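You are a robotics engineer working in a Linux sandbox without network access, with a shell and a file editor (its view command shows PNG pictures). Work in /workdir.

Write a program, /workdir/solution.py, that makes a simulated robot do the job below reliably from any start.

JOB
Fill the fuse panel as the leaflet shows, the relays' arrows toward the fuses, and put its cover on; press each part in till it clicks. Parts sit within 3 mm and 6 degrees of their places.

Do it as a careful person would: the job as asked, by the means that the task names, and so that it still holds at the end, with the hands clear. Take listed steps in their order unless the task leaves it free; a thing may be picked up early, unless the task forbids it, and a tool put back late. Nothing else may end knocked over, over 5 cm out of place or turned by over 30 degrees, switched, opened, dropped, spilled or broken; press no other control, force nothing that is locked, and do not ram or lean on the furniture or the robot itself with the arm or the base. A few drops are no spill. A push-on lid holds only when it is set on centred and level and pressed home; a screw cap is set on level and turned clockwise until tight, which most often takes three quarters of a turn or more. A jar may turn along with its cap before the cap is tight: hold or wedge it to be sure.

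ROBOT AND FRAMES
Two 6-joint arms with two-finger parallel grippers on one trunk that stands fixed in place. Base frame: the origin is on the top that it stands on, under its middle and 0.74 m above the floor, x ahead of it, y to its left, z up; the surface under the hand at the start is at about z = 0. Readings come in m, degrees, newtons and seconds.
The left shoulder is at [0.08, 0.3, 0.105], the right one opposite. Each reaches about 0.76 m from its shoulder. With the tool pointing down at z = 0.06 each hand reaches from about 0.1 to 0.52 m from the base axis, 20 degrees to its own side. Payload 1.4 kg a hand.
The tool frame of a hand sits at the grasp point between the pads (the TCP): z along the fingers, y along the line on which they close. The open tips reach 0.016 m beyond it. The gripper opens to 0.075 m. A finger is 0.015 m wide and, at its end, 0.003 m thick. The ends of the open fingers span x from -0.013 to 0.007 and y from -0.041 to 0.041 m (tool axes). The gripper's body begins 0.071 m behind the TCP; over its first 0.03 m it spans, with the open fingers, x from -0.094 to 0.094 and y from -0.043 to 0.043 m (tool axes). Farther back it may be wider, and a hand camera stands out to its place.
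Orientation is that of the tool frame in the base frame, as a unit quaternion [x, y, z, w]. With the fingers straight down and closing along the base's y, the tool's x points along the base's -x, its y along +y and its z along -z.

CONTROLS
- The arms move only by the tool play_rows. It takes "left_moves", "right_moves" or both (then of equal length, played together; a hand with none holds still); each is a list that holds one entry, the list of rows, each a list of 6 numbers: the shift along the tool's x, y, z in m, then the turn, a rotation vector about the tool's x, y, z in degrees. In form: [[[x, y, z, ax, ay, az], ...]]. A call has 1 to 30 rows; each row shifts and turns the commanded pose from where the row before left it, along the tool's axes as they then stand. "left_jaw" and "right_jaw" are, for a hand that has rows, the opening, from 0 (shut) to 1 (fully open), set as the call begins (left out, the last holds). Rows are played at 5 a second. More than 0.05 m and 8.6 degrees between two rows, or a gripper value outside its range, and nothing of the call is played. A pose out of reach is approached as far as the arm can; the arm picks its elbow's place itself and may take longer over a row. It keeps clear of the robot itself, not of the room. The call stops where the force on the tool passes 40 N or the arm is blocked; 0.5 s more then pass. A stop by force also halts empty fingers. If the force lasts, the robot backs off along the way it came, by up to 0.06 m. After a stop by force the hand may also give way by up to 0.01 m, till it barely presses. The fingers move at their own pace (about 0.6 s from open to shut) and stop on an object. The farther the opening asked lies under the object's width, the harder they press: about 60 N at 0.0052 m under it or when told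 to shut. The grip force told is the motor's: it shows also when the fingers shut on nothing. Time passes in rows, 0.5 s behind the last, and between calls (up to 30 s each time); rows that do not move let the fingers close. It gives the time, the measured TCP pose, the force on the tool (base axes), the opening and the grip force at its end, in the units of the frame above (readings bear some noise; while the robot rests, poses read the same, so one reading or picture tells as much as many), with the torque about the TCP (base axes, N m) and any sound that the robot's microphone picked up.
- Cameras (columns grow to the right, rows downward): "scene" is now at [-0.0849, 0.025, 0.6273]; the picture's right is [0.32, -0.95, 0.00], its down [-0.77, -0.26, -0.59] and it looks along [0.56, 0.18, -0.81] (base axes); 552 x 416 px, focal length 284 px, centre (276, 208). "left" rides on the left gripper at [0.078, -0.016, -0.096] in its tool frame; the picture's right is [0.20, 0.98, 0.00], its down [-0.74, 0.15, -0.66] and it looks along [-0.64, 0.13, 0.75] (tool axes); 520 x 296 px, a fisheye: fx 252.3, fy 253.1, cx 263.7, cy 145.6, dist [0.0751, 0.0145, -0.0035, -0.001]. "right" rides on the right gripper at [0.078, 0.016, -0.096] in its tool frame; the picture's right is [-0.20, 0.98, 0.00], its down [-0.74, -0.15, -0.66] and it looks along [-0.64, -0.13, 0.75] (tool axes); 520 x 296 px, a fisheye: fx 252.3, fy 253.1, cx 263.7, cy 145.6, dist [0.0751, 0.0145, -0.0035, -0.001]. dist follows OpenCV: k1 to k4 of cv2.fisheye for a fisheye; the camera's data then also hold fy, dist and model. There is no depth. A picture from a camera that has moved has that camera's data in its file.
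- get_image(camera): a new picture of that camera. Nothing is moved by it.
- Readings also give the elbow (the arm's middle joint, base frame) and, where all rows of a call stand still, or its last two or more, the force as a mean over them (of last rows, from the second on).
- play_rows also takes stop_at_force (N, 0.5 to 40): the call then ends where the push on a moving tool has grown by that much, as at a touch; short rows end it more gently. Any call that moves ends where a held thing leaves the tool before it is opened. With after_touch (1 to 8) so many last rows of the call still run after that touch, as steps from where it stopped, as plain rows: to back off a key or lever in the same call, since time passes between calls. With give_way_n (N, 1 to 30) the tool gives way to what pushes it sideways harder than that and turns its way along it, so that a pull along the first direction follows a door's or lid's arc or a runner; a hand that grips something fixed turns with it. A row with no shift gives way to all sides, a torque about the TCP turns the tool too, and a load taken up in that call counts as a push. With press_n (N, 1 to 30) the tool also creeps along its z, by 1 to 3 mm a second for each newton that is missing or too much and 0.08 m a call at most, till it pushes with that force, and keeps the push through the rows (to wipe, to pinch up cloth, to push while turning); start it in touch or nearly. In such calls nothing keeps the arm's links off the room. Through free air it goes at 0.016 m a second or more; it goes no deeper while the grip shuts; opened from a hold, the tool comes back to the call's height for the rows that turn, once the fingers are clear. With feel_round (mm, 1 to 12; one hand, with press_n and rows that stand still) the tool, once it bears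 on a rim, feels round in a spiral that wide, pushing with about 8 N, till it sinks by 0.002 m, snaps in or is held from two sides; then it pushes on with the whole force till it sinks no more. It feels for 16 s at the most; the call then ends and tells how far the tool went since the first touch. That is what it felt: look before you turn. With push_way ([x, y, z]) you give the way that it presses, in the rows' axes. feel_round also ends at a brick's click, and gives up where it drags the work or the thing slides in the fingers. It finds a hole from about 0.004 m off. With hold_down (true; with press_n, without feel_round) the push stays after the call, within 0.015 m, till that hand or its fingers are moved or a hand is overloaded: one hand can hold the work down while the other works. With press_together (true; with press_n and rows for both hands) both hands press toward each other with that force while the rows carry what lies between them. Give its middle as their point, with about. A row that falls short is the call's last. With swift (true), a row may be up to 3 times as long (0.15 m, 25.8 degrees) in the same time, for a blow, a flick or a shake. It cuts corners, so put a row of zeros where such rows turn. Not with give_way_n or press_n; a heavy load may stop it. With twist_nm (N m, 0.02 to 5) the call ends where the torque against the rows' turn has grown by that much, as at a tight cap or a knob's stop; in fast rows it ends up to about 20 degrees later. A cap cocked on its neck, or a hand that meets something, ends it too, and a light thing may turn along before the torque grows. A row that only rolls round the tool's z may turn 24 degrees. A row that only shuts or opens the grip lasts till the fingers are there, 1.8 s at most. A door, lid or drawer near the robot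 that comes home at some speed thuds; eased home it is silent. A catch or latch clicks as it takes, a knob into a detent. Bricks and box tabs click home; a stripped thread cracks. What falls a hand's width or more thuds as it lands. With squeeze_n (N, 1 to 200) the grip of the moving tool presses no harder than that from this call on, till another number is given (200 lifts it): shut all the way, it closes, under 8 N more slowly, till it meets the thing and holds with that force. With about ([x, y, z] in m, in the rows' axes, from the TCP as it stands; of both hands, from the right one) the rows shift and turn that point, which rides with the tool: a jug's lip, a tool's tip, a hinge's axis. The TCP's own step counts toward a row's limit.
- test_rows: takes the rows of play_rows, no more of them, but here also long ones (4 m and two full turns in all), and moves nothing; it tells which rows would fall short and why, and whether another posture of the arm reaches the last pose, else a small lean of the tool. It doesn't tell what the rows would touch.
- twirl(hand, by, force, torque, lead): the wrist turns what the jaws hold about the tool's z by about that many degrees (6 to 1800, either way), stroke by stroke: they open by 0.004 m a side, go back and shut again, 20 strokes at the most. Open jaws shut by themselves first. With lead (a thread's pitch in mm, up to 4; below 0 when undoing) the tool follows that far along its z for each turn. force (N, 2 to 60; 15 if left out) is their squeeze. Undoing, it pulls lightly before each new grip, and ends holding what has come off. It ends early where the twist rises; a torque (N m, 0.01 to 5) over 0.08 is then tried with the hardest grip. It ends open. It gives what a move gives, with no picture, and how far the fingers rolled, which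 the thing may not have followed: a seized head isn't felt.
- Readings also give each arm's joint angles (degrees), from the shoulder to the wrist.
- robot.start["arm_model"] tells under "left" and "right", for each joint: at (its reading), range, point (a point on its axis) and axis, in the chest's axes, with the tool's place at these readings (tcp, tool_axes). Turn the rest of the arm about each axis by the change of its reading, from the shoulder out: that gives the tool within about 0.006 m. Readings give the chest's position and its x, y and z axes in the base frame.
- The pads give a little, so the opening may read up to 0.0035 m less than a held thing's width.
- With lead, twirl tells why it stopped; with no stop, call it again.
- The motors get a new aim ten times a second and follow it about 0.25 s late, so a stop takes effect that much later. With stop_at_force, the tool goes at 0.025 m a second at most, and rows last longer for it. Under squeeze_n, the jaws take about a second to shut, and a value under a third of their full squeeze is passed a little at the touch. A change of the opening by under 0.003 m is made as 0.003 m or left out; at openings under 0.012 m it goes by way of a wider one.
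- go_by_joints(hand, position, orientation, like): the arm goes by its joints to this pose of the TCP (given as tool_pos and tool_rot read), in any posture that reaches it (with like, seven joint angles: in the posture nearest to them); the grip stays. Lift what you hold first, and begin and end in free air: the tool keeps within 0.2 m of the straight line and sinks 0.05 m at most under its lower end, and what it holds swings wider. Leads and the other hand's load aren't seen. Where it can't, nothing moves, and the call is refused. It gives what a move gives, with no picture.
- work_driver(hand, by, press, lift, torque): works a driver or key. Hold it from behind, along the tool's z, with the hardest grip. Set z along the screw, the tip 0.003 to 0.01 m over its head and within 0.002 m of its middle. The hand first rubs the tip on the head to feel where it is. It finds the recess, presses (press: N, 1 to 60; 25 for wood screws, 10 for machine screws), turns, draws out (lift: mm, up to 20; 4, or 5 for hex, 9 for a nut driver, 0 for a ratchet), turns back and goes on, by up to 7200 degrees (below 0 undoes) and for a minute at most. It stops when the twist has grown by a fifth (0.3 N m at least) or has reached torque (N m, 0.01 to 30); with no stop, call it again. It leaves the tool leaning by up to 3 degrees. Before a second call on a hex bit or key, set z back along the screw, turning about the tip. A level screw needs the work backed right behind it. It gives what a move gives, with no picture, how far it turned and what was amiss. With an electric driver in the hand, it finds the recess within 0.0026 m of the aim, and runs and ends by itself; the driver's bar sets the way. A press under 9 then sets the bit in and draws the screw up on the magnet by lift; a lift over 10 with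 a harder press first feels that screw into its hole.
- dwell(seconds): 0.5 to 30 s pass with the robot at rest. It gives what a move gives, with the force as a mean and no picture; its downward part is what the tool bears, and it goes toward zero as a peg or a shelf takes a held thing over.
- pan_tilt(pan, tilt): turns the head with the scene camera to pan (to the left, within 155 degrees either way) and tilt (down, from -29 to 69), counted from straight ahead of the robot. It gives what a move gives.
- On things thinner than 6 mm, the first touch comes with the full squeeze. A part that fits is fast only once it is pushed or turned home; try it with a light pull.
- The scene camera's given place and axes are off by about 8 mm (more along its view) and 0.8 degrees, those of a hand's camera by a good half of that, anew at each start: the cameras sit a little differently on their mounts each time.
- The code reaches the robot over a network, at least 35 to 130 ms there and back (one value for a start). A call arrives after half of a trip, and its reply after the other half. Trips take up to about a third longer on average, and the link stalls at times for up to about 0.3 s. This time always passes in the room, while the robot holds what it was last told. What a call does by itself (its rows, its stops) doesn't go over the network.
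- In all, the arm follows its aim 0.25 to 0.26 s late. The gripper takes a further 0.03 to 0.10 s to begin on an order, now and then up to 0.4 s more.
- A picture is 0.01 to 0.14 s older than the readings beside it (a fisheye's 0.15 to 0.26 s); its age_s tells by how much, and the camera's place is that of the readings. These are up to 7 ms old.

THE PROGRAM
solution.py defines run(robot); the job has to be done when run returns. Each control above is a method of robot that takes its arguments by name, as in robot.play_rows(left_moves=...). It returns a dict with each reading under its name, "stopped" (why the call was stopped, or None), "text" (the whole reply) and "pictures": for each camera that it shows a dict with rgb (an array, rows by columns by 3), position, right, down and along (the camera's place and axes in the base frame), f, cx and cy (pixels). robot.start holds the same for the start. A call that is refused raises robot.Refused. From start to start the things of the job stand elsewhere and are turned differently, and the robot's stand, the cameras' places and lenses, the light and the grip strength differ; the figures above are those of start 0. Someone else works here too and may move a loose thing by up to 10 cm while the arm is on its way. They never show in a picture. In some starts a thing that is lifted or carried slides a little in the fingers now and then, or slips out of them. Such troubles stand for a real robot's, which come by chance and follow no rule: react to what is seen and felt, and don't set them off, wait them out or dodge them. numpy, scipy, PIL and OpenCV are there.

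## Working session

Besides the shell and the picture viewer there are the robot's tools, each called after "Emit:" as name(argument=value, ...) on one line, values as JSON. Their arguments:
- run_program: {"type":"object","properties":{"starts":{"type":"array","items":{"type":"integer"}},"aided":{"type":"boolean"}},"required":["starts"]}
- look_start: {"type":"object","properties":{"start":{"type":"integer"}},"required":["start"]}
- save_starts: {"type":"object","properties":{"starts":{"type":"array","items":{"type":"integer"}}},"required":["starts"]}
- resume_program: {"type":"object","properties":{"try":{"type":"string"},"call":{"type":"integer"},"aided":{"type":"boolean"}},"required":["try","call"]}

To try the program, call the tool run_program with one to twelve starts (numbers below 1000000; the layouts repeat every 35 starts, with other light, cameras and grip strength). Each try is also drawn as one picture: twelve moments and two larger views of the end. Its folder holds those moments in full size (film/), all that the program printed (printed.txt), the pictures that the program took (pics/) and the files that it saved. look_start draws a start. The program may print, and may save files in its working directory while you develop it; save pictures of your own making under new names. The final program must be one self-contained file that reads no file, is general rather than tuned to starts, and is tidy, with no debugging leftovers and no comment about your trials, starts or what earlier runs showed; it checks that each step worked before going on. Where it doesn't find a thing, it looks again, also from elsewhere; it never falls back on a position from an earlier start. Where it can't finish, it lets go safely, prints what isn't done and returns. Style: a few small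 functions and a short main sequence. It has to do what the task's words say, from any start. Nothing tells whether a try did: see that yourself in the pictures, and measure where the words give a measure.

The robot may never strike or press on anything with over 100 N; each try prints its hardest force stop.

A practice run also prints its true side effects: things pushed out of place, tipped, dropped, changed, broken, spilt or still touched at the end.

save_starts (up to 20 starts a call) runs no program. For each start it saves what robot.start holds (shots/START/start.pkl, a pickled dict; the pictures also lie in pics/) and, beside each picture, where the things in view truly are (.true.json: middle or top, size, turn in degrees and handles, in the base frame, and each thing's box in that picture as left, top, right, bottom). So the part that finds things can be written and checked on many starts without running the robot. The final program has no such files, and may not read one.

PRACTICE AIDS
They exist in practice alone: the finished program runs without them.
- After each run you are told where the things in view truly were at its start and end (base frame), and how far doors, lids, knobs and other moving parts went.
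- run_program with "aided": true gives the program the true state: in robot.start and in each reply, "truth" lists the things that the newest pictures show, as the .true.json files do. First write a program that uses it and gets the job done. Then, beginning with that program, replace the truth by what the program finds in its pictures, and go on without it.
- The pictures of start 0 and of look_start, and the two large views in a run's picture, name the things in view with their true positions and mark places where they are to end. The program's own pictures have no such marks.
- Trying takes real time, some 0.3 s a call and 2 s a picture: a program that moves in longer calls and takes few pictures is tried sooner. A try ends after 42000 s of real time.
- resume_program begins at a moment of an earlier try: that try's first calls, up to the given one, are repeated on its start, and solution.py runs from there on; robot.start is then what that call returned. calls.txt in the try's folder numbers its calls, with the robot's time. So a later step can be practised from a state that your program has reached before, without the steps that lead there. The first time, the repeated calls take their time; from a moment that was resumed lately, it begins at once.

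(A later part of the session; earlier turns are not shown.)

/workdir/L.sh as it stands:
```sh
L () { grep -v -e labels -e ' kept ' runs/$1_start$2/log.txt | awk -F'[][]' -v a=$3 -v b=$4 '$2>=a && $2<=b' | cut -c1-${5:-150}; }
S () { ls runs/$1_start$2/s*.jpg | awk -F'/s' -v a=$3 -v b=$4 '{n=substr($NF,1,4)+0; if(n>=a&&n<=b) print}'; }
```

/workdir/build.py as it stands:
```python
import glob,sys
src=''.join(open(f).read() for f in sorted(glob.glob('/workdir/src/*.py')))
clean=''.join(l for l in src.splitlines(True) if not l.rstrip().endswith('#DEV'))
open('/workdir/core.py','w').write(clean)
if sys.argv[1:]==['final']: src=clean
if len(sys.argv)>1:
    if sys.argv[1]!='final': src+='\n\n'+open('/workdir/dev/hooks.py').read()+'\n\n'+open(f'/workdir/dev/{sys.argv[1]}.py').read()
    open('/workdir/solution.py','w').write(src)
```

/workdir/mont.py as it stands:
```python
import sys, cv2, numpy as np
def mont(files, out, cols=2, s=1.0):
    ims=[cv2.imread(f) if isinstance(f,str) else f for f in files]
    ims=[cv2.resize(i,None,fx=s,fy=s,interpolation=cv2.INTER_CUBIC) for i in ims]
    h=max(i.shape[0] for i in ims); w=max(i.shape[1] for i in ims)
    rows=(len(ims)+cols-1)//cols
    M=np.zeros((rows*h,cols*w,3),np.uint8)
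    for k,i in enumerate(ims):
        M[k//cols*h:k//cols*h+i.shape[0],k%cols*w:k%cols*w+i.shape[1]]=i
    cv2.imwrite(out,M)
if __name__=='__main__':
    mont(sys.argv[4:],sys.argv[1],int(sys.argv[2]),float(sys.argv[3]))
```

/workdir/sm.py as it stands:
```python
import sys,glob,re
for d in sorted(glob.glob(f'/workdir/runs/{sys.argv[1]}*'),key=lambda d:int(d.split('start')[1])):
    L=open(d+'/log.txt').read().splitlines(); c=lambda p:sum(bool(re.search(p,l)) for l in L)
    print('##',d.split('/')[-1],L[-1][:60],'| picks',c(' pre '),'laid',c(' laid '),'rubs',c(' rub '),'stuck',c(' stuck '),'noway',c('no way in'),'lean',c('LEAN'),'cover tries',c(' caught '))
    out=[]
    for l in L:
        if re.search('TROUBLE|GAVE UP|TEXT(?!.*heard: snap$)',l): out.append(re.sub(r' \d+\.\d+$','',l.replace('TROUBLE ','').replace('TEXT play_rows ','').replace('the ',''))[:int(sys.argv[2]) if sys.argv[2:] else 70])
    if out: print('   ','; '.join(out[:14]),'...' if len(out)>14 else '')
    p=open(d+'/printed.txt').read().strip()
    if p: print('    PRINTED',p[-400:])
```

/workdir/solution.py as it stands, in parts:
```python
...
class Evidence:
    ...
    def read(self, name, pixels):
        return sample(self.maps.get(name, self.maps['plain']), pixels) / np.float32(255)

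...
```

Emit:
run_program(starts=[135,141,142,144,145,146,147,148])

```text
start 135: the program ran to its end; ended at 3386 s after 2093 calls; force stops 1, the hardest at 40 N; side effects: none; picture: runs/064_start135/film.png
truly, at the start (base frame, m): fifty amp fuse middle [0.219, 0.302, 0.005], turned 152.0 degrees; thirty amp fuse middle [0.474, 0.315, 0.005], turned 176.0 degrees; twenty amp fuse middle [0.184, -0.144, 0.005], turned 22.0 degrees; sixty amp fuse middle [0.145, 0.062, 0.005], turned -43.0 degrees; forty amp fuse middle [0.476, 0.168, 0.005], turned -91.0 degrees; thirty amp fuse middle [0.217, -0.063, 0.005], turned 7.0 degrees; twenty amp fuse middle [0.416, 0.256, 0.005], turned 161.0 degrees; sixty amp fuse middle [0.409, 0.49, 0.005], turned 122.0 degrees; fifty amp fuse middle [0.225, 0.113, 0.005], turned -7.0 degrees; twenty amp fuse middle [0.219, 0.191, 0.005], turned 24.0 degrees; forty amp fuse middle [0.177, -0.001, 0.005], turned -34.0 degrees; thirty amp fuse middle [0.392, 0.159, 0.005], turned -72.0 degrees; grey relay middle [0.322, -0.342, 0.014], turned -94.0 degrees; white relay middle [0.338, -0.464, 0.014], turned -68.0 degrees; grey relay middle [0.269, -0.129, 0.014], turned 155.0 degrees; grey relay middle [0.474, -0.037, 0.014], turned -12.0 degrees
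truly, at the end (base frame, m): fifty amp fuse middle [0.279, 0.015, 0.039], turned 90.0 degrees; thirty amp fuse middle [0.331, -0.075, 0.038], turned 90.0 degrees; twenty amp fuse middle [0.331, 0.015, 0.038], turned -90.0 degrees; forty amp fuse middle [0.279, -0.045, 0.039], turned 90.0 degrees; thirty amp fuse middle [0.331, 0.045, 0.039], turned 90.0 degrees; twenty amp fuse middle [0.279, -0.015, 0.038], turned 90.0 degrees; sixty amp fuse middle [0.279, 0.045, 0.039], turned 90.0 degrees; fifty amp fuse middle [0.331, 0.075, 0.039], turned 90.0 degrees; twenty amp fuse middle [0.279, 0.075, 0.039], turned 90.0 degrees; forty amp fuse middle [0.331, -0.045, 0.038], turned 90.0 degrees; thirty amp fuse middle [0.279, -0.075, 0.039], turned -90.0 degrees; grey relay middle [0.383, 0.084, 0.041], turned -90.0 degrees; white relay middle [0.383, 0.042, 0.042], turned -90.0 degrees; grey relay middle [0.383, 0.0, 0.042], turned -90.0 degrees; grey relay middle [0.383, -0.042, 0.041], turned -90.0 degrees; white relay middle [0.383, -0.084, 0.041], turned -89.0 degrees

start 141: the program ran to its end; ended at 2899 s after 1827 calls; force stops 1, the hardest at 45 N; side effects: none; picture: runs/064_start141/film.png
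truly, at the start (base frame, m): fifty amp fuse middle [0.114, -0.097, 0.005], turned -37.0 degrees; thirty amp fuse middle [0.191, -0.093, 0.005], turned 178.0 degrees; twenty amp fuse middle [0.295, 0.251, 0.005], turned -179.0 degrees; sixty amp fuse middle [0.452, 0.049, 0.005], turned -137.0 degrees; forty amp fuse middle [0.123, 0.141, 0.005], turned -98.0 degrees; thirty amp fuse middle [0.444, -0.026, 0.005], turned -110.0 degrees; twenty amp fuse middle [0.482, -0.252, 0.005], turned -18.0 degrees; sixty amp fuse middle [0.454, 0.125, 0.005], turned -72.0 degrees; fifty amp fuse middle [0.464, -0.177, 0.005], turned 128.0 degrees; twenty amp fuse middle [0.167, -0.026, 0.005], turned -72.0 degrees; forty amp fuse middle [0.36, -0.039, 0.005], turned 83.0 degrees; thirty amp fuse middle [0.258, -0.06, 0.005], turned -40.0 degrees; grey relay middle [0.211, -0.153, 0.014], turned -99.0 degrees; white relay middle [0.122, -0.564, 0.014], turned 11.0 degrees; grey relay middle [0.215, -0.304, 0.014], turned -66.0 degrees; grey relay middle [0.277, -0.728, 0.014], turned -2.0 degrees
truly, at the end (base frame, m): fifty amp fuse middle [0.331, -0.125, 0.039], turned 90.0 degrees; thirty amp fuse middle [0.331, -0.275, 0.039], turned 90.0 degrees; twenty amp fuse middle [0.279, -0.215, 0.039], turned 90.0 degrees; sixty amp fuse middle [0.279, -0.155, 0.038], turned 90.0 degrees; forty amp fuse middle [0.331, -0.245, 0.039], turned -90.0 degrees; thirty amp fuse middle [0.331, -0.155, 0.039], turned 90.0 degrees; twenty amp fuse middle [0.279, -0.125, 0.039], turned -90.0 degrees; sixty amp fuse middle [0.331, -0.215, 0.039], turned 90.0 degrees; fifty amp fuse middle [0.279, -0.185, 0.038], turned 90.0 degrees; twenty amp fuse middle [0.331, -0.185, 0.039], turned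 90.0 degrees; forty amp fuse middle [0.279, -0.245, 0.039], turned 90.0 degrees; thirty amp fuse middle [0.279, -0.275, 0.039], turned -90.0 degrees; grey relay middle [0.383, -0.116, 0.042], turned -90.0 degrees; white relay middle [0.383, -0.158, 0.041], turned -89.0 degrees; grey relay middle [0.383, -0.2, 0.042], turned -90.0 degrees; grey relay middle [0.383, -0.242, 0.042], turned -90.0 degrees

start 142: the program ran to its end; ended at 2739 s after 1804 calls; force stops 2, the hardest at 52 N; side effects: none; picture: runs/064_start142/film.png
truly, at the start (base frame, m): fifty amp fuse middle [0.138, -0.041, 0.005], turned 37.0 degrees; thirty amp fuse middle [0.486, 0.147, 0.005], turned 102.0 degrees; twenty amp fuse middle [0.155, -0.257, 0.005], turned 45.0 degrees; sixty amp fuse middle [0.341, 0.263, 0.005], turned -152.0 degrees; forty amp fuse middle [0.452, -0.025, 0.005], turned -86.0 degrees; thirty amp fuse middle [0.129, 0.038, 0.005], turned 80.0 degrees; twenty amp fuse middle [0.221, 0.056, 0.005], turned 169.0 degrees; sixty amp fuse middle [0.136, -0.121, 0.005], turned 121.0 degrees; fifty amp fuse middle [0.149, 0.109, 0.005], turned -27.0 degrees; twenty amp fuse middle [0.4, -0.064, 0.005], turned -112.0 degrees; forty amp fuse middle [0.452, -0.183, 0.005], turned -159.0 degrees; thirty amp fuse middle [0.213, -0.018, 0.005], turned -33.0 degrees; grey relay middle [0.469, -0.271, 0.014], turned -33.0 degrees; white relay middle [0.052, -0.443, 0.014], turned 39.0 degrees; grey relay middle [0.194, -0.364, 0.014], turned 117.0 degrees; grey relay middle [0.368, -0.338, 0.014], turned 47.0 degrees
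truly, at the end (base frame, m): fifty amp fuse middle [0.279, -0.185, 0.038], turned 90.0 degrees; thirty amp fuse middle [0.279, -0.275, 0.039], turned 90.0 degrees; twenty amp fuse middle [0.279, -0.215, 0.039], turned 90.0 degrees; sixty amp fuse middle [0.279, -0.155, 0.039], turned 90.0 degrees; forty amp fuse middle [0.279, -0.245, 0.039], turned 90.0 degrees; thirty amp fuse middle [0.331, -0.275, 0.039], turned 90.0 degrees; twenty amp fuse middle [0.331, -0.185, 0.038], turned 90.0 degrees; sixty amp fuse middle [0.331, -0.215, 0.039], turned 90.0 degrees; fifty amp fuse middle [0.331, -0.125, 0.038], turned 90.0 degrees; twenty amp fuse middle [0.279, -0.125, 0.039], turned 90.0 degrees; forty amp fuse middle [0.331, -0.245, 0.038], turned 90.0 degrees; thirty amp fuse middle [0.331, -0.155, 0.038], turned 90.0 degrees; grey relay middle [0.383, -0.2, 0.042], turned -90.0 degrees; white relay middle [0.383, -0.158, 0.042], turned -90.0 degrees; grey relay middle [0.383, -0.242, 0.042], turned -90.0 degrees; grey relay middle [0.383, -0.116, 0.042], turned -90.0 degrees

start 144: the program ran to its end; ended at 2778 s after 1813 calls; force stops 0; side effects: none; picture: runs/064_start144/film.png
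truly, at the start (base frame, m): fifty amp fuse middle [0.201, 0.382, 0.005], turned 53.0 degrees; thirty amp fuse middle [0.3, 0.562, 0.005], turned -157.0 degrees; twenty amp fuse middle [0.214, 0.107, 0.005], turned -44.0 degrees; sixty amp fuse middle [0.439, 0.269, 0.005], turned -4.0 degrees; forty amp fuse middle [0.44, 0.369, 0.005], turned -94.0 degrees; thirty amp fuse middle [0.511, 0.434, 0.005], turned -179.0 degrees; twenty amp fuse middle [0.429, 0.219, 0.005], turned 85.0 degrees; sixty amp fuse middle [0.365, 0.279, 0.005], turned 13.0 degrees; fifty amp fuse middle [0.472, 0.116, 0.005], turned 170.0 degrees; twenty amp fuse middle [0.112, 0.17, 0.005], turned 85.0 degrees; forty amp fuse middle [0.444, 0.48, 0.005], turned -104.0 degrees; thirty amp fuse middle [0.363, 0.532, 0.005], turned 178.0 degrees; grey relay middle [0.198, -0.059, 0.014], turned 169.0 degrees; white relay middle [0.376, -0.044, 0.014], turned -67.0 degrees; grey relay middle [0.295, -0.363, 0.014], turned -165.0 degrees; grey relay middle [0.11, -0.129, 0.014], turned -154.0 degrees
truly, at the end (base frame, m): fifty amp fuse middle [0.279, 0.115, 0.039], turned 90.0 degrees; thirty amp fuse middle [0.279, 0.025, 0.039], turned 90.0 degrees; twenty amp fuse middle [0.331, 0.115, 0.039], turned 90.0 degrees; sixty amp fuse middle [0.279, 0.145, 0.038], turned 90.0 degrees; forty amp fuse middle [0.331, 0.055, 0.039], turned 90.0 degrees; thirty amp fuse middle [0.331, 0.025, 0.038], turned 90.0 degrees; twenty amp fuse middle [0.279, 0.085, 0.039], turned 90.0 degrees; sixty amp fuse middle [0.331, 0.085, 0.039], turned 90.0 degrees; fifty amp fuse middle [0.331, 0.175, 0.039], turned 90.0 degrees; twenty amp fuse middle [0.279, 0.175, 0.039], turned 90.0 degrees; forty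 amp fuse middle [0.279, 0.055, 0.039], turned 90.0 degrees; thirty amp fuse middle [0.331, 0.145, 0.039], turned 90.0 degrees; grey relay middle [0.383, 0.058, 0.042], turned -90.0 degrees; white relay middle [0.383, 0.142, 0.041], turned -90.0 degrees; grey relay middle [0.383, 0.184, 0.042], turned -90.0 degrees; grey relay middle [0.383, 0.1, 0.042], turned -90.0 degrees

start 145: the program ran to its end; ended at 3336 s after 2148 calls; force stops 0; side effects: none; picture: runs/064_start145/film.png
truly, at the start (base frame, m): fifty amp fuse middle [0.424, 0.474, 0.005], turned -153.0 degrees; thirty amp fuse middle [0.371, 0.332, 0.005], turned 110.0 degrees; twenty amp fuse middle [0.205, 0.222, 0.005], turned 62.0 degrees; sixty amp fuse middle [0.157, 0.277, 0.005], turned 11.0 degrees; forty amp fuse middle [0.51, 0.632, 0.005], turned 7.0 degrees; thirty amp fuse middle [0.47, 0.405, 0.005], turned -51.0 degrees; twenty amp fuse middle [0.503, 0.224, 0.005], turned -147.0 degrees; sixty amp fuse middle [0.432, 0.198, 0.005], turned 4.0 degrees; fifty amp fuse middle [0.303, 0.335, 0.005], turned -162.0 degrees; twenty amp fuse middle [0.386, 0.621, 0.005], turned -37.0 degrees; thirty amp fuse middle [0.445, 0.346, 0.005], turned 2.0 degrees; grey relay middle [0.11, 0.068, 0.014], turned 53.0 degrees; white relay middle [0.346, 0.07, 0.014], turned -2.0 degrees; grey relay middle [0.105, -0.132, 0.014], turned 19.0 degrees; grey relay middle [0.467, 0.142, 0.014], turned 86.0 degrees; white relay middle [0.203, 0.131, 0.014], turned 94.0 degrees
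truly, at the end (base frame, m): fifty amp fuse middle [0.279, 0.215, 0.039], turned 90.0 degrees; thirty amp fuse middle [0.331, 0.245, 0.039], turned 90.0 degrees; twenty amp fuse middle [0.331, 0.215, 0.038], turned 90.0 degrees; sixty amp fuse middle [0.279, 0.245, 0.039], turned 90.0 degrees; forty amp fuse middle [0.331, 0.155, 0.039], turned 90.0 degrees; thirty amp fuse middle [0.279, 0.125, 0.039], turned -90.0 degrees; twenty amp fuse middle [0.279, 0.185, 0.039], turned 90.0 degrees; sixty amp fuse middle [0.331, 0.185, 0.039], turned 90.0 degrees; fifty amp fuse middle [0.331, 0.275, 0.039], turned 90.0 degrees; twenty amp fuse middle [0.279, 0.275, 0.039], turned 90.0 degrees; forty amp fuse middle [0.279, 0.155, 0.039], turned 90.0 degrees; thirty amp fuse middle [0.331, 0.125, 0.039], turned 90.0 degrees; grey relay middle [0.383, 0.284, 0.042], turned -90.0 degrees; white relay middle [0.383, 0.116, 0.042], turned -90.0 degrees; grey relay middle [0.383, 0.158, 0.042], turned -90.0 degrees; grey relay middle [0.383, 0.201, 0.042], turned -90.0 degrees

start 146: the program ran to its end; ended at 2692 s after 1797 calls; force stops 6, the hardest at 50 N; side effects: none; picture: runs/064_start146/film.png
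truly, at the start (base frame, m): fifty amp fuse middle [0.177, -0.158, 0.005], turned 154.0 degrees; thirty amp fuse middle [0.403, -0.061, 0.005], turned -158.0 degrees; twenty amp fuse middle [0.288, -0.045, 0.005], turned -27.0 degrees; sixty amp fuse middle [0.467, -0.032, 0.005], turned -88.0 degrees; forty amp fuse middle [0.236, 0.253, 0.005], turned 27.0 degrees; thirty amp fuse middle [0.088, -0.098, 0.005], turned 173.0 degrees; twenty amp fuse middle [0.451, 0.03, 0.005], turned -135.0 degrees; sixty amp fuse middle [0.136, 0.177, 0.005], turned 139.0 degrees; fifty amp fuse middle [0.107, 0.033, 0.005], turned 77.0 degrees; twenty amp fuse middle [0.162, -0.095, 0.005], turned 88.0 degrees; forty amp fuse middle [0.468, 0.122, 0.005], turned 95.0 degrees; thirty amp fuse middle [0.452, 0.252, 0.005], turned 90.0 degrees; grey relay middle [0.095, -0.479, 0.014], turned 176.0 degrees; white relay middle [0.217, -0.285, 0.014], turned -120.0 degrees; grey relay middle [0.255, -0.506, 0.025], turned -119.0 degrees; grey relay middle [0.36, -0.653, 0.014], turned 48.0 degrees
truly, at the end (base frame, m): fifty amp fuse middle [0.279, -0.185, 0.038], turned 90.0 degrees; thirty amp fuse middle [0.331, -0.155, 0.039], turned 90.0 degrees; twenty amp fuse middle [0.279, -0.215, 0.039], turned 90.0 degrees; sixty amp fuse middle [0.331, -0.215, 0.039], turned 90.0 degrees; forty amp fuse middle [0.331, -0.245, 0.038], turned 90.0 degrees; thirty amp fuse middle [0.331, -0.275, 0.038], turned 90.0 degrees; twenty amp fuse middle [0.279, -0.125, 0.038], turned 90.0 degrees; sixty amp fuse middle [0.279, -0.155, 0.038], turned 90.0 degrees; fifty amp fuse middle [0.331, -0.125, 0.039], turned 90.0 degrees; twenty amp fuse middle [0.331, -0.185, 0.039], turned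 90.0 degrees; forty amp fuse middle [0.279, -0.245, 0.039], turned 90.0 degrees; thirty amp fuse middle [0.279, -0.275, 0.038], turned 90.0 degrees; grey relay middle [0.383, -0.116, 0.042], turned -89.0 degrees; white relay middle [0.383, -0.284, 0.042], turned -89.0 degrees; grey relay middle [0.383, -0.2, 0.042], turned -90.0 degrees; grey relay middle [0.383, -0.242, 0.042], turned -90.0 degrees

start 147: the program ran to its end; ended at 2902 s after 1885 calls; force stops 1, the hardest at 43 N; side effects: none; picture: runs/064_start147/film.png
truly, at the start (base frame, m): fifty amp fuse middle [0.476, 0.209, 0.005], turned 26.0 degrees; thirty amp fuse middle [0.378, 0.236, 0.005], turned -54.0 degrees; twenty amp fuse middle [0.076, -0.135, 0.005], turned -114.0 degrees; sixty amp fuse middle [0.413, -0.054, 0.005], turned 6.0 degrees; forty amp fuse middle [0.187, 0.102, 0.005], turned -26.0 degrees; thirty amp fuse middle [0.223, 0.176, 0.005], turned -12.0 degrees; twenty amp fuse middle [0.211, -0.126, 0.005], turned -94.0 degrees; sixty amp fuse middle [0.215, -0.034, 0.005], turned 85.0 degrees; fifty amp fuse middle [0.425, -0.112, 0.021], turned -27.0 degrees; twenty amp fuse middle [0.131, -0.047, 0.005], turned -62.0 degrees; forty amp fuse middle [0.463, -0.01, 0.005], turned -88.0 degrees; thirty amp fuse middle [0.317, 0.279, 0.005], turned 9.0 degrees; grey relay middle [0.152, -0.173, 0.014], turned 73.0 degrees; grey relay middle [0.218, -0.315, 0.014], turned -3.0 degrees; grey relay middle [0.18, -0.49, 0.014], turned -177.0 degrees; white relay middle [0.08, -0.616, 0.014], turned 73.0 degrees
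truly, at the end (base frame, m): fifty amp fuse middle [0.331, -0.125, 0.039], turned 90.0 degrees; thirty amp fuse middle [0.279, -0.275, 0.039], turned 90.0 degrees; twenty amp fuse middle [0.279, -0.215, 0.039], turned 90.0 degrees; sixty amp fuse middle [0.331, -0.215, 0.039], turned 90.0 degrees; forty amp fuse middle [0.331, -0.245, 0.039], turned 90.0 degrees; thirty amp fuse middle [0.331, -0.275, 0.039], turned 90.0 degrees; twenty amp fuse middle [0.331, -0.185, 0.038], turned 90.0 degrees; sixty amp fuse middle [0.279, -0.155, 0.039], turned 90.0 degrees; fifty amp fuse middle [0.279, -0.185, 0.039], turned 90.0 degrees; twenty amp fuse middle [0.279, -0.125, 0.039], turned 90.0 degrees; forty amp fuse middle [0.279, -0.245, 0.039], turned 90.0 degrees; thirty amp fuse middle [0.331, -0.155, 0.038], turned 90.0 degrees; grey relay middle [0.383, -0.116, 0.042], turned -90.0 degrees; white relay middle [0.383, -0.158, 0.042], turned -89.0 degrees; grey relay middle [0.383, -0.242, 0.042], turned -89.0 degrees; grey relay middle [0.383, -0.2, 0.042], turned -89.0 degrees

start 148: the program ran to its end; ended at 2846 s after 1827 calls; force stops 0; side effects: none; picture: runs/064_start148/film.png
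truly, at the start (base frame, m): fifty amp fuse middle [0.482, 0.016, 0.005], turned -7.0 degrees; thirty amp fuse middle [0.445, 0.07, 0.005], turned 87.0 degrees; twenty amp fuse middle [0.254, 0.217, 0.005], turned 97.0 degrees; sixty amp fuse middle [0.45, -0.29, 0.005], turned 121.0 degrees; forty amp fuse middle [0.152, 0.048, 0.005], turned -102.0 degrees; thirty amp fuse middle [0.232, 0.012, 0.005], turned 50.0 degrees; twenty amp fuse middle [0.209, -0.292, 0.005], turned 113.0 degrees; sixty amp fuse middle [0.174, 0.168, 0.005], turned 160.0 degrees; fifty amp fuse middle [0.445, 0.151, 0.005], turned -146.0 degrees; twenty amp fuse middle [0.25, 0.266, 0.005], turned 55.0 degrees; forty amp fuse middle [0.336, -0.038, 0.005], turned -179.0 degrees; thirty amp fuse middle [0.402, -0.062, 0.005], turned 146.0 degrees; grey relay middle [0.17, -0.605, 0.014], turned 99.0 degrees; white relay middle [0.426, -0.352, 0.014], turned 171.0 degrees; grey relay middle [0.298, -0.327, 0.014], turned 172.0 degrees; grey relay middle [0.174, -0.544, 0.014], turned 152.0 degrees
truly, at the end (base frame, m): fifty amp fuse middle [0.279, -0.185, 0.039], turned 90.0 degrees; thirty amp fuse middle [0.279, -0.275, 0.039], turned 90.0 degrees; twenty amp fuse middle [0.331, -0.185, 0.039], turned -90.0 degrees; sixty amp fuse middle [0.279, -0.155, 0.038], turned 90.0 degrees; forty amp fuse middle [0.331, -0.245, 0.039], turned 90.0 degrees; thirty amp fuse middle [0.331, -0.275, 0.038], turned 90.0 degrees; twenty amp fuse middle [0.279, -0.125, 0.039], turned -90.0 degrees; sixty amp fuse middle [0.331, -0.215, 0.039], turned 90.0 degrees; fifty amp fuse middle [0.331, -0.125, 0.038], turned 90.0 degrees; twenty amp fuse middle [0.279, -0.215, 0.039], turned 90.0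 degrees; forty amp fuse middle [0.279, -0.245, 0.038], turned 90.0 degrees; thirty amp fuse middle [0.331, -0.155, 0.039], turned 90.0 degrees; grey relay middle [0.383, -0.242, 0.042], turned -90.0 degrees; white relay middle [0.383, -0.284, 0.042], turned -89.0 degrees; grey relay middle [0.383, -0.116, 0.042], turned -89.0 degrees; grey relay middle [0.383, -0.2, 0.042], turned -90.0 degrees
```

```bash
cd /workdir; python3 sm.py 064 60 | cut -c1-420; grep -h -A300 "=== cover" runs/064_*/log.txt | grep " home " | cut -c1-80; cat fin.py; python3 fin.py 064; cp v/a.png v/f064.png
```

```text
## 064_start135 [2093] END 18 3386.0 cpu 441 MB 263 | picks 26 laid 7 rubs 17 stuck 0 noway 0 lean 0 cover tries 1
    [225] right hand met something on its way to grey part; [1474] green part is not where it was 
## 064_start141 [1827] END 18 2899.1 cpu 326 MB 256 | picks 27 laid 8 rubs 17 stuck 0 noway 0 lean 1 cover tries 1
    [998] right hand missed green part; [1003] row 9 (left hand): held thing left tool heard: thud; [1003] right arm was stopped: stopped in row 9 (left hand):  
## 064_start142 [1804] END 18 2739.0 cpu 284 MB 254 | picks 26 laid 7 rubs 17 stuck 0 noway 0 lean 1 cover tries 1
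    [552] right hand met something on its way to white part; [1327] no hand can get at yellow part 
## 064_start144 [1813] END 18 2777.9 cpu 314 MB 256 | picks 25 laid 6 rubs 17 stuck 0 noway 0 lean 2 cover tries 1
    [1328] left hand missed yellow part 
## 064_start145 [2145] END 18 3336.0 cpu 405 MB 253 | picks 33 laid 14 rubs 17 stuck 0 noway 0 lean 3 cover tries 1
    [237] white part is not where it was; [603] a part is not where it was; [766]  left hand out of reach, approached as far as arm can:; [766] left arm fell short; [850] no hand can get at blue part; [877] left hand met something on its way to orange part; [1687] right arm cannot reach along its way; [1908] no hand can get at blue part; [1945] no hand can get at blue part 
## 064_start146 [1797] END 18 2691.8 cpu 306 MB 250 | picks 27 laid 8 rubs 17 stuck 0 noway 0 lean 1 cover tries 1
    [215] right hand met something on its way to white part; [265] a part is not where it was 
## 064_start147 [1885] END 18 2902.0 cpu 360 MB 253 | picks 28 laid 7 rubs 17 stuck 0 noway 0 lean 5 cover tries 1
    [224] right hand met something on its way to grey part; [1458] right hand met something on its way to red part; [1502] right hand missed orange part; [1808] row 5 (right hand): held thing left tool; [1808] right arm was stopped: stopped in row 5 (right hand): 
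## 064_start148 [1827] END 18 2845.7 cpu 334 MB 254 | picks 27 laid 8 rubs 17 stuck 0 noway 0 lean 0 cover tries 1
    [1123] no hand can get at green part; [1318] left hand missed red part 
[2087] home [0.9 -0.4 -1.2 0.6 0.1 0.1]
[1821] home [1.3 -0.9 -1.6 0.8 -0.0 0.6]
[1798] home [0.8 -1.2 -0.7 0.6 0.8 -0.1]
[1807] home [1.8 -0.3 -1.3 0.2 -0.4 0.3]
[2139] home [-0.2 1.2 -1.2 0.2 -0.6 -0.4]
[1791] home [-1.0 -0.1 -0.3 -0.2 0.4 -0.2]
[1879] home [0.2 0.1 -0.8 0.1 -0.3 0.2]
[1821] home [0.7 -0.3 -1.3 0.4 -0.3 -0.1]
# per start: the end of the film around the panel, and the last hand pictures that show the panel
import sys,glob,cv2,json,numpy as np,os
from mont import mont
run=sys.argv[1]; tiles=[]
ds=sorted(glob.glob(f'runs/{run}_start*'),key=lambda d:int(d.split('start')[1]))
if len(sys.argv)>2: ds=[d for d in ds if d.split('start')[1] in sys.argv[2:]]
for d in ds:
    im=cv2.imread(sorted(glob.glob(d+'/film/*.png'))[-1])[170:330,150:470]
    im=cv2.resize(im,(592,296),interpolation=cv2.INTER_CUBIC); cv2.putText(im,d.split('start')[1],(5,25),0,0.8,(0,0,255),2)
    fs=sorted(glob.glob(d+'/pics/*.png'),key=lambda f:int(f.split('/')[-1].split('_')[0]))
    tiles.append(np.hstack([im,cv2.imread(fs[-1])]))
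    print(d,repr(open(d+'/printed.txt').read()[:200]))
if os.path.exists('v/a.png'): os.remove('v/a.png')
mont(tiles,'v/a.png',1 if len(tiles)<4 else 2,1 if len(tiles)<4 else 0.75)
runs/064_start135 ''
runs/064_start141 ''
runs/064_start142 ''
runs/064_start144 ''
runs/064_start145 ''
runs/064_start146 ''
runs/064_start147 ''
runs/064_start148 ''
```

View /workdir/v/f064.png

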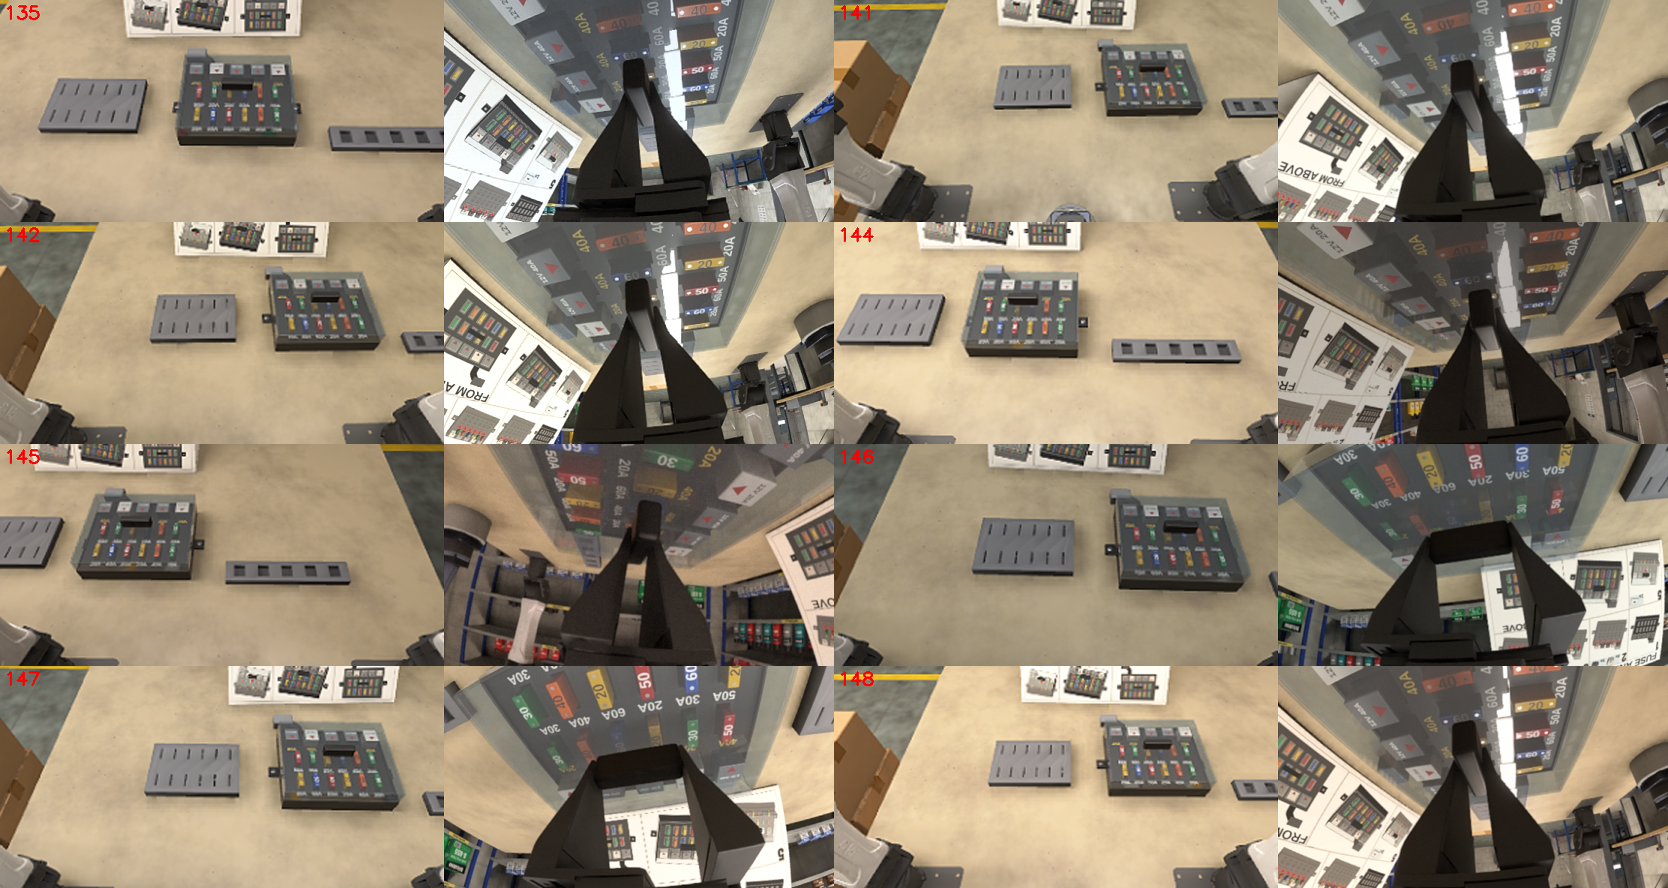

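```bash
cd /workdir && . ./L.sh; L 064 141 990 1010 170; echo; L 064 145 1895 2010 150 | grep -v labels | head -40
```

```text
[990] offered [-0.7 -3.7 -3.0 -0.0 0.3 -0.2] 0.98 lean 10 [295.4 53.3 72.2]
[996] missed 0.0 8.9
[998] TROUBLE the right hand missed the green part 1667.1
[1003] TEXT play_rows row 9 (left hand): the held thing left the tool heard: thud
[1003] TROUBLE the right arm was stopped: stopped in row 9 (left hand): the held thing left the tool; the commanded pose is now the measured one 1674.4

[1908] inspected blue [152.1 273.0 4.0] [-1.0 0.0 0.0] 1.12 2955.7
[1908] TROUBLE no hand can get at the blue part 2955.7
[1932] searched blue 6 [155.8 270.7 4.5] 1.27 5.43
[1945] inspected blue [152.3 274.2 3.6] [-1.0 0.0 0.0] 1.29 3020.2
[1945] TROUBLE no hand can get at the blue part 3020.2
[1957] inspected blue [154.5 272.9 5.5] [-1.0 -0.0 0.0] 1.25 3040.1
[1966] dragged left tilt 29 [25.0 -51.9 0.0] [25.8 -52.3 -2.4]
[1972] inspected blue [176.8 221.1 4.5] [-1.0 0.0 0.0] 1.21 3070.6
[1980] pre blue left 1 tilt 0 open 45.2 q 1.11 cost 0.23
[1984] down [-2.0 1.2 -0.9]
[1986] no offer [1.0 -0.0 -0.0]
[1991] laid [164.4 -17.0 7.1]
[1992] LEAN left 4 [0.2 1.2 0.9 -2.6 -0.4 -0.2] [-68.0 19.2 15.4 -37.0 1.0 76.2]
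[2002] inspected blue [155.5 -15.6 4.5] [-1.0 0.0 0.0] 1.29 3124.2
[2009] pre blue right 1 tilt 0 open 45.2 q 1.06 cost 0.23
```

```bash
cd /workdir && python3 build.py final && cp solution.py final_065.py && python3 -c "import ast;ast.parse(open('solution.py').read())" && grep -c "" solution.py && grep -n "DEV\|log(\|open(\|pickle\|snap(\|shot(" solution.py | grep -v "np.log" ; diff final_058.py solution.py | grep -c '^[<>]'
```

```text
2087
78
```

Emit:
run_program(starts=[149,150,151,152,153,154])

```text
start 149: the program ran to its end; ended at 2830 s after 1764 calls; force stops 1, the hardest at 40 N; side effects: none; picture: runs/065_start149/film.png
truly, at the start (base frame, m): fifty amp fuse middle [0.49, -0.004, 0.005], turned -113.0 degrees; thirty amp fuse middle [0.426, 0.028, 0.005], turned 26.0 degrees; twenty amp fuse middle [0.47, 0.236, 0.005], turned 149.0 degrees; sixty amp fuse middle [0.211, -0.156, 0.005], turned -67.0 degrees; forty amp fuse middle [0.357, 0.276, 0.005], turned 130.0 degrees; thirty amp fuse middle [0.135, 0.154, 0.005], turned 76.0 degrees; twenty amp fuse middle [0.467, -0.064, 0.005], turned 69.0 degrees; sixty amp fuse middle [0.199, -0.066, 0.005], turned -168.0 degrees; fifty amp fuse middle [0.463, 0.143, 0.005], turned 97.0 degrees; twenty amp fuse middle [0.452, 0.089, 0.005], turned -163.0 degrees; forty amp fuse middle [0.474, -0.186, 0.005], turned -18.0 degrees; thirty amp fuse middle [0.406, -0.057, 0.005], turned 119.0 degrees; grey relay middle [0.078, -0.562, 0.014], turned 141.0 degrees; white relay middle [0.486, -0.293, 0.014], turned 168.0 degrees; grey relay middle [0.049, -0.467, 0.014], turned 61.0 degrees; grey relay middle [0.2, -0.254, 0.014], turned -29.0 degrees
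truly, at the end (base frame, m): fifty amp fuse middle [0.279, -0.185, 0.039], turned 90.0 degrees; thirty amp fuse middle [0.279, -0.275, 0.038], turned 90.0 degrees; twenty amp fuse middle [0.279, -0.215, 0.039], turned 90.0 degrees; sixty amp fuse middle [0.279, -0.155, 0.038], turned 90.0 degrees; forty amp fuse middle [0.331, -0.245, 0.038], turned 90.0 degrees; thirty amp fuse middle [0.331, -0.155, 0.039], turned 90.0 degrees; twenty amp fuse middle [0.279, -0.125, 0.039], turned 90.0 degrees; forty amp fuse middle [0.279, -0.245, 0.039], turned 90.0 degrees; thirty amp fuse middle [0.331, -0.275, 0.038], turned 90.0 degrees; grey relay middle [0.383, -0.242, 0.042], turned -90.0 degrees; white relay middle [0.383, -0.284, 0.041], turned -90.0 degrees; grey relay middle [0.383, -0.2, 0.042], turned -90.0 degrees; grey relay middle [0.383, -0.116, 0.041], turned -90.0 degrees; white relay middle [0.383, -0.158, 0.042], turned -90.0 degrees; clear cover middle [0.326, -0.2, 0.068], turned 90.0 degrees

start 150: the program ran to its end; ended at 2997 s after 1827 calls; force stops 1, the hardest at 53 N; side effects: none; picture: runs/065_start150/film.png
truly, at the start (base frame, m): fifty amp fuse middle [0.348, 0.643, 0.005], turned 72.0 degrees; thirty amp fuse middle [0.433, 0.478, 0.005], turned 65.0 degrees; twenty amp fuse middle [0.433, 0.221, 0.005], turned -45.0 degrees; sixty amp fuse middle [0.179, 0.203, 0.005], turned 99.0 degrees; forty amp fuse middle [0.287, 0.681, 0.005], turned -99.0 degrees; thirty amp fuse middle [0.393, 0.347, 0.005], turned -145.0 degrees; twenty amp fuse middle [0.464, 0.573, 0.005], turned -56.0 degrees; sixty amp fuse middle [0.185, 0.259, 0.005], turned -101.0 degrees; fifty amp fuse middle [0.201, 0.474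, 0.005], turned -93.0 degrees; twenty amp fuse middle [0.187, 0.595, 0.005], turned 110.0 degrees; forty amp fuse middle [0.503, 0.427, 0.005], turned -175.0 degrees; thirty amp fuse middle [0.258, 0.346, 0.005], turned 69.0 degrees; grey relay middle [0.361, -0.21, 0.014], turned 136.0 degrees; white relay middle [0.202, -0.166, 0.014], turned 130.0 degrees; grey relay middle [0.179, -0.309, 0.014], turned 114.0 degrees; grey relay middle [0.093, -0.067, 0.014], turned 66.0 degrees
truly, at the end (base frame, m): fifty amp fuse middle [0.279, 0.215, 0.038], turned 90.0 degrees; thirty amp fuse middle [0.279, 0.125, 0.039], turned -90.0 degrees; twenty amp fuse middle [0.331, 0.215, 0.039], turned 90.0 degrees; sixty amp fuse middle [0.331, 0.185, 0.039], turned 90.0 degrees; forty amp fuse middle [0.279, 0.155, 0.039], turned 90.0 degrees; twenty amp fuse middle [0.279, 0.275, 0.039], turned 90.0 degrees; sixty amp fuse middle [0.279, 0.245, 0.039], turned 90.0 degrees; fifty amp fuse middle [0.331, 0.275, 0.038], turned 90.0 degrees; twenty amp fuse middle [0.279, 0.185, 0.039], turned 90.0 degrees; forty amp fuse middle [0.331, 0.155, 0.039], turned 90.0 degrees; thirty amp fuse middle [0.331, 0.245, 0.039], turned 90.0 degrees; grey relay middle [0.383, 0.2, 0.042], turned -90.0 degrees; white relay middle [0.383, 0.116, 0.042], turned -90.0 degrees; grey relay middle [0.383, 0.157, 0.042], turned -90.0 degrees; grey relay middle [0.383, 0.284, 0.042], turned -90.0 degrees; white relay middle [0.383, 0.242, 0.042], turned -89.0 degrees

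start 151: the program ran to its end; ended at 2729 s after 1734 calls; force stops 0; side effects: none; picture: runs/065_start151/film.png
truly, at the start (base frame, m): fifty amp fuse middle [0.345, 0.341, 0.005], turned -139.0 degrees; thirty amp fuse middle [0.365, 0.263, 0.005], turned 167.0 degrees; twenty amp fuse middle [0.46, 0.12, 0.005], turned 127.0 degrees; sixty amp fuse middle [0.431, 0.047, 0.005], turned -34.0 degrees; forty amp fuse middle [0.137, 0.006, 0.005], turned -80.0 degrees; thirty amp fuse middle [0.467, -0.172, 0.005], turned 73.0 degrees; twenty amp fuse middle [0.08, 0.082, 0.005], turned -161.0 degrees; sixty amp fuse middle [0.189, -0.025, 0.005], turned -98.0 degrees; fifty amp fuse middle [0.394, -0.014, 0.005], turned -155.0 degrees; twenty amp fuse middle [0.454, 0.216, 0.005], turned 25.0 degrees; forty amp fuse middle [0.182, 0.071, 0.005], turned -25.0 degrees; thirty amp fuse middle [0.288, 0.349, 0.005], turned 7.0 degrees; grey relay middle [0.169, -0.495, 0.014], turned -165.0 degrees; white relay middle [0.38, -0.618, 0.014], turned 41.0 degrees; grey relay middle [0.2, -0.309, 0.014], turned 162.0 degrees; grey relay middle [0.476, -0.23, 0.014], turned 165.0 degrees
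truly, at the end (base frame, m): fifty amp fuse middle [0.331, -0.075, 0.039], turned 90.0 degrees; thirty amp fuse middle [0.331, -0.105, 0.039], turned 90.0 degrees; twenty amp fuse middle [0.279, -0.075, 0.038], turned 90.0 degrees; sixty amp fuse middle [0.279, -0.105, 0.039], turned 90.0 degrees; forty amp fuse middle [0.331, -0.195, 0.038], turned 90.0 degrees; thirty amp fuse middle [0.279, -0.225, 0.039], turned 90.0 degrees; twenty amp fuse middle [0.331, -0.135, 0.038], turned 90.0 degrees; sixty amp fuse middle [0.331, -0.165, 0.04], turned 90.0 degrees; fifty amp fuse middle [0.279, -0.135, 0.038], turned 90.0 degrees; twenty amp fuse middle [0.279, -0.165, 0.039], turned 90.0 degrees; forty amp fuse middle [0.279, -0.195, 0.039], turned 90.0 degrees; thirty amp fuse middle [0.331, -0.225, 0.038], turned 90.0 degrees; grey relay middle [0.383, -0.192, 0.042], turned -90.0 degrees; white relay middle [0.383, -0.234, 0.042], turned -89.0 degrees; grey relay middle [0.383, -0.15, 0.042], turned -89.0 degrees; grey relay middle [0.383, -0.066, 0.041], turned -90.0 degrees

start 152: the program ran to its end; ended at 3268 s after 2040 calls; force stops 3, the hardest at 52 N; side effects: none; picture: runs/065_start152/film.png
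truly, at the start (base frame, m): fifty amp fuse middle [0.477, 0.343, 0.005], turned -4.0 degrees; thirty amp fuse middle [0.39, 0.342, 0.005], turned 9.0 degrees; twenty amp fuse middle [0.177, 0.53, 0.005], turned 100.0 degrees; sixty amp fuse middle [0.45, 0.626, 0.005], turned -35.0 degrees; forty amp fuse middle [0.134, 0.621, 0.005], turned 127.0 degrees; thirty amp fuse middle [0.461, 0.152, 0.005], turned -158.0 degrees; twenty amp fuse middle [0.325, 0.367, 0.005], turned 41.0 degrees; sixty amp fuse middle [0.222, 0.119, 0.005], turned -179.0 degrees; fifty amp fuse middle [0.441, 0.335, 0.005], turned -88.0 degrees; twenty amp fuse middle [0.223, 0.315, 0.005], turned 45.0 degrees; forty amp fuse middle [0.475, 0.441, 0.005], turned -16.0 degrees; thirty amp fuse middle [0.42, 0.429, 0.005], turned -109.0 degrees; grey relay middle [0.177, 0.055, 0.014], turned -111.0 degrees; white relay middle [0.178, 0.188, 0.014], turned -9.0 degrees; grey relay middle [0.312, 0.063, 0.018], turned -117.0 degrees; grey relay middle [0.113, -0.119, 0.014], turned -103.0 degrees
truly, at the end (base frame, m): fifty amp fuse middle [0.331, 0.275, 0.039], turned 90.0 degrees; thirty amp fuse middle [0.331, 0.125, 0.039], turned 90.0 degrees; twenty amp fuse middle [0.279, 0.275, 0.038], turned 90.0 degrees; sixty amp fuse middle [0.279, 0.245, 0.038], turned 90.0 degrees; forty amp fuse middle [0.279, 0.155, 0.039], turned 90.0 degrees; thirty amp fuse middle [0.331, 0.245, 0.038], turned 90.0 degrees; twenty amp fuse middle [0.279, 0.185, 0.039], turned 90.0 degrees; sixty amp fuse middle [0.331, 0.185, 0.039], turned 90.0 degrees; fifty amp fuse middle [0.279, 0.215, 0.038], turned 90.0 degrees; twenty amp fuse middle [0.331, 0.215, 0.039], turned 90.0 degrees; forty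 amp fuse middle [0.331, 0.155, 0.039], turned 90.0 degrees; thirty amp fuse middle [0.279, 0.125, 0.039], turned 90.0 degrees; grey relay middle [0.383, 0.2, 0.042], turned -91.0 degrees; white relay middle [0.383, 0.116, 0.042], turned -91.0 degrees; grey relay middle [0.383, 0.284, 0.042], turned -90.0 degrees; grey relay middle [0.383, 0.158, 0.042], turned -91.0 degrees

start 153: the program ran to its end; ended at 2680 s after 1708 calls; force stops 2, the hardest at 52 N; side effects: none; picture: runs/065_start153/film.png
truly, at the start (base frame, m): fifty amp fuse middle [0.404, 0.066, 0.005], turned 166.0 degrees; thirty amp fuse middle [0.209, 0.026, 0.005], turned -84.0 degrees; twenty amp fuse middle [0.191, 0.292, 0.005], turned -83.0 degrees; sixty amp fuse middle [0.499, -0.159, 0.005], turned 89.0 degrees; forty amp fuse middle [0.434, 0.162, 0.005], turned -133.0 degrees; thirty amp fuse middle [0.137, -0.069, 0.005], turned -140.0 degrees; twenty amp fuse middle [0.048, 0.122, 0.005], turned -115.0 degrees; sixty amp fuse middle [0.362, 0.071, 0.005], turned -68.0 degrees; fifty amp fuse middle [0.309, 0.347, 0.005], turned 108.0 degrees; twenty amp fuse middle [0.176, 0.148, 0.005], turned 109.0 degrees; forty amp fuse middle [0.436, 0.086, 0.005], turned 155.0 degrees; thirty amp fuse middle [0.39, 0.345, 0.005], turned 111.0 degrees; grey relay middle [0.112, -0.447, 0.014], turned 101.0 degrees; white relay middle [0.323, -0.382, 0.014], turned 118.0 degrees; grey relay middle [0.228, -0.216, 0.014], turned 122.0 degrees; grey relay middle [0.435, -0.126, 0.014], turned -123.0 degrees
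truly, at the end (base frame, m): fifty amp fuse middle [0.331, -0.025, 0.038], turned 90.0 degrees; thirty amp fuse middle [0.331, -0.055, 0.039], turned 90.0 degrees; twenty amp fuse middle [0.279, -0.115, 0.039], turned 90.0 degrees; sixty amp fuse middle [0.331, -0.115, 0.039], turned 90.0 degrees; forty amp fuse middle [0.279, -0.145, 0.039], turned 90.0 degrees; thirty amp fuse middle [0.331, -0.175, 0.038], turned 90.0 degrees; twenty amp fuse middle [0.331, -0.085, 0.039], turned 90.0 degrees; sixty amp fuse middle [0.279, -0.055, 0.038], turned 90.0 degrees; fifty amp fuse middle [0.279, -0.085, 0.039], turned 90.0 degrees; twenty amp fuse middle [0.279, -0.025, 0.039], turned 90.0 degrees; forty amp fuse middle [0.331, -0.145, 0.039], turned 90.0 degrees; thirty amp fuse middle [0.279, -0.175, 0.039], turned 90.0 degrees; grey relay middle [0.383, -0.016, 0.042], turned -91.0 degrees; white relay middle [0.383, -0.058, 0.042], turned -90.0 degrees; grey relay middle [0.383, -0.142, 0.042], turned -89.0 degrees; grey relay middle [0.383, -0.1, 0.042], turned -90.0 degrees

start 154: the program ran to its end; ended at 3156 s after 1936 calls; force stops 1, the hardest at 46 N; side effects: none; picture: runs/065_start154/film.png
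truly, at the start (base frame, m): fifty amp fuse middle [0.452, 0.338, 0.005], turned -108.0 degrees; thirty amp fuse middle [0.448, 0.168, 0.005], turned -148.0 degrees; twenty amp fuse middle [0.492, 0.229, 0.005], turned 65.0 degrees; sixty amp fuse middle [0.491, 0.514, 0.005], turned -104.0 degrees; forty amp fuse middle [0.154, 0.219, 0.005], turned 125.0 degrees; thirty amp fuse middle [0.203, 0.493, 0.005], turned -136.0 degrees; twenty amp fuse middle [0.416, 0.441, 0.005], turned -96.0 degrees; sixty amp fuse middle [0.386, 0.366, 0.005], turned 26.0 degrees; fifty amp fuse middle [0.274, 0.36, 0.005], turned -23.0 degrees; twenty amp fuse middle [0.479, 0.578, 0.005], turned 114.0 degrees; forty amp fuse middle [0.155, 0.307, 0.005], turned 130.0 degrees; thirty amp fuse middle [0.336, 0.347, 0.007], turned 68.0 degrees; grey relay middle [0.138, -0.13, 0.014], turned -10.0 degrees; white relay middle [0.178, 0.144, 0.014], turned 97.0 degrees; grey relay middle [0.181, -0.243, 0.014], turned -31.0 degrees; grey relay middle [0.556, 0.122, 0.014], turned -176.0 degrees
truly, at the end (base frame, m): fifty amp fuse middle [0.279, 0.215, 0.039], turned 90.0 degrees; thirty amp fuse middle [0.331, 0.245, 0.038], turned 90.0 degrees; twenty amp fuse middle [0.331, 0.215, 0.038], turned 90.0 degrees; sixty amp fuse middle [0.279, 0.245, 0.039], turned 90.0 degrees; forty amp fuse middle [0.331, 0.155, 0.039], turned 90.0 degrees; thirty amp fuse middle [0.279, 0.125, 0.039], turned 90.0 degrees; twenty amp fuse middle [0.279, 0.275, 0.039], turned 90.0 degrees; sixty amp fuse middle [0.331, 0.185, 0.039], turned 90.0 degrees; fifty amp fuse middle [0.331, 0.275, 0.039], turned 90.0 degrees; twenty amp fuse middle [0.279, 0.185, 0.039], turned 90.0 degrees; forty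 amp fuse middle [0.279, 0.155, 0.039], turned 90.0 degrees; thirty amp fuse middle [0.331, 0.125, 0.039], turned 90.0 degrees; grey relay middle [0.383, 0.284, 0.041], turned -91.0 degrees; white relay middle [0.382, 0.242, 0.043], turned -90.0 degrees; grey relay middle [0.383, 0.2, 0.042], turned -90.0 degrees; grey relay middle [0.383, 0.158, 0.042], turned -90.0 degrees
```

```bash
cd /workdir; cmp solution.py final_065.py && echo same; python3 fin.py 065; cp v/a.png v/f065.png
```

```text
same
runs/065_start149 ''
runs/065_start150 ''
runs/065_start151 ''
runs/065_start152 ''
runs/065_start153 ''
runs/065_start154 ''
```

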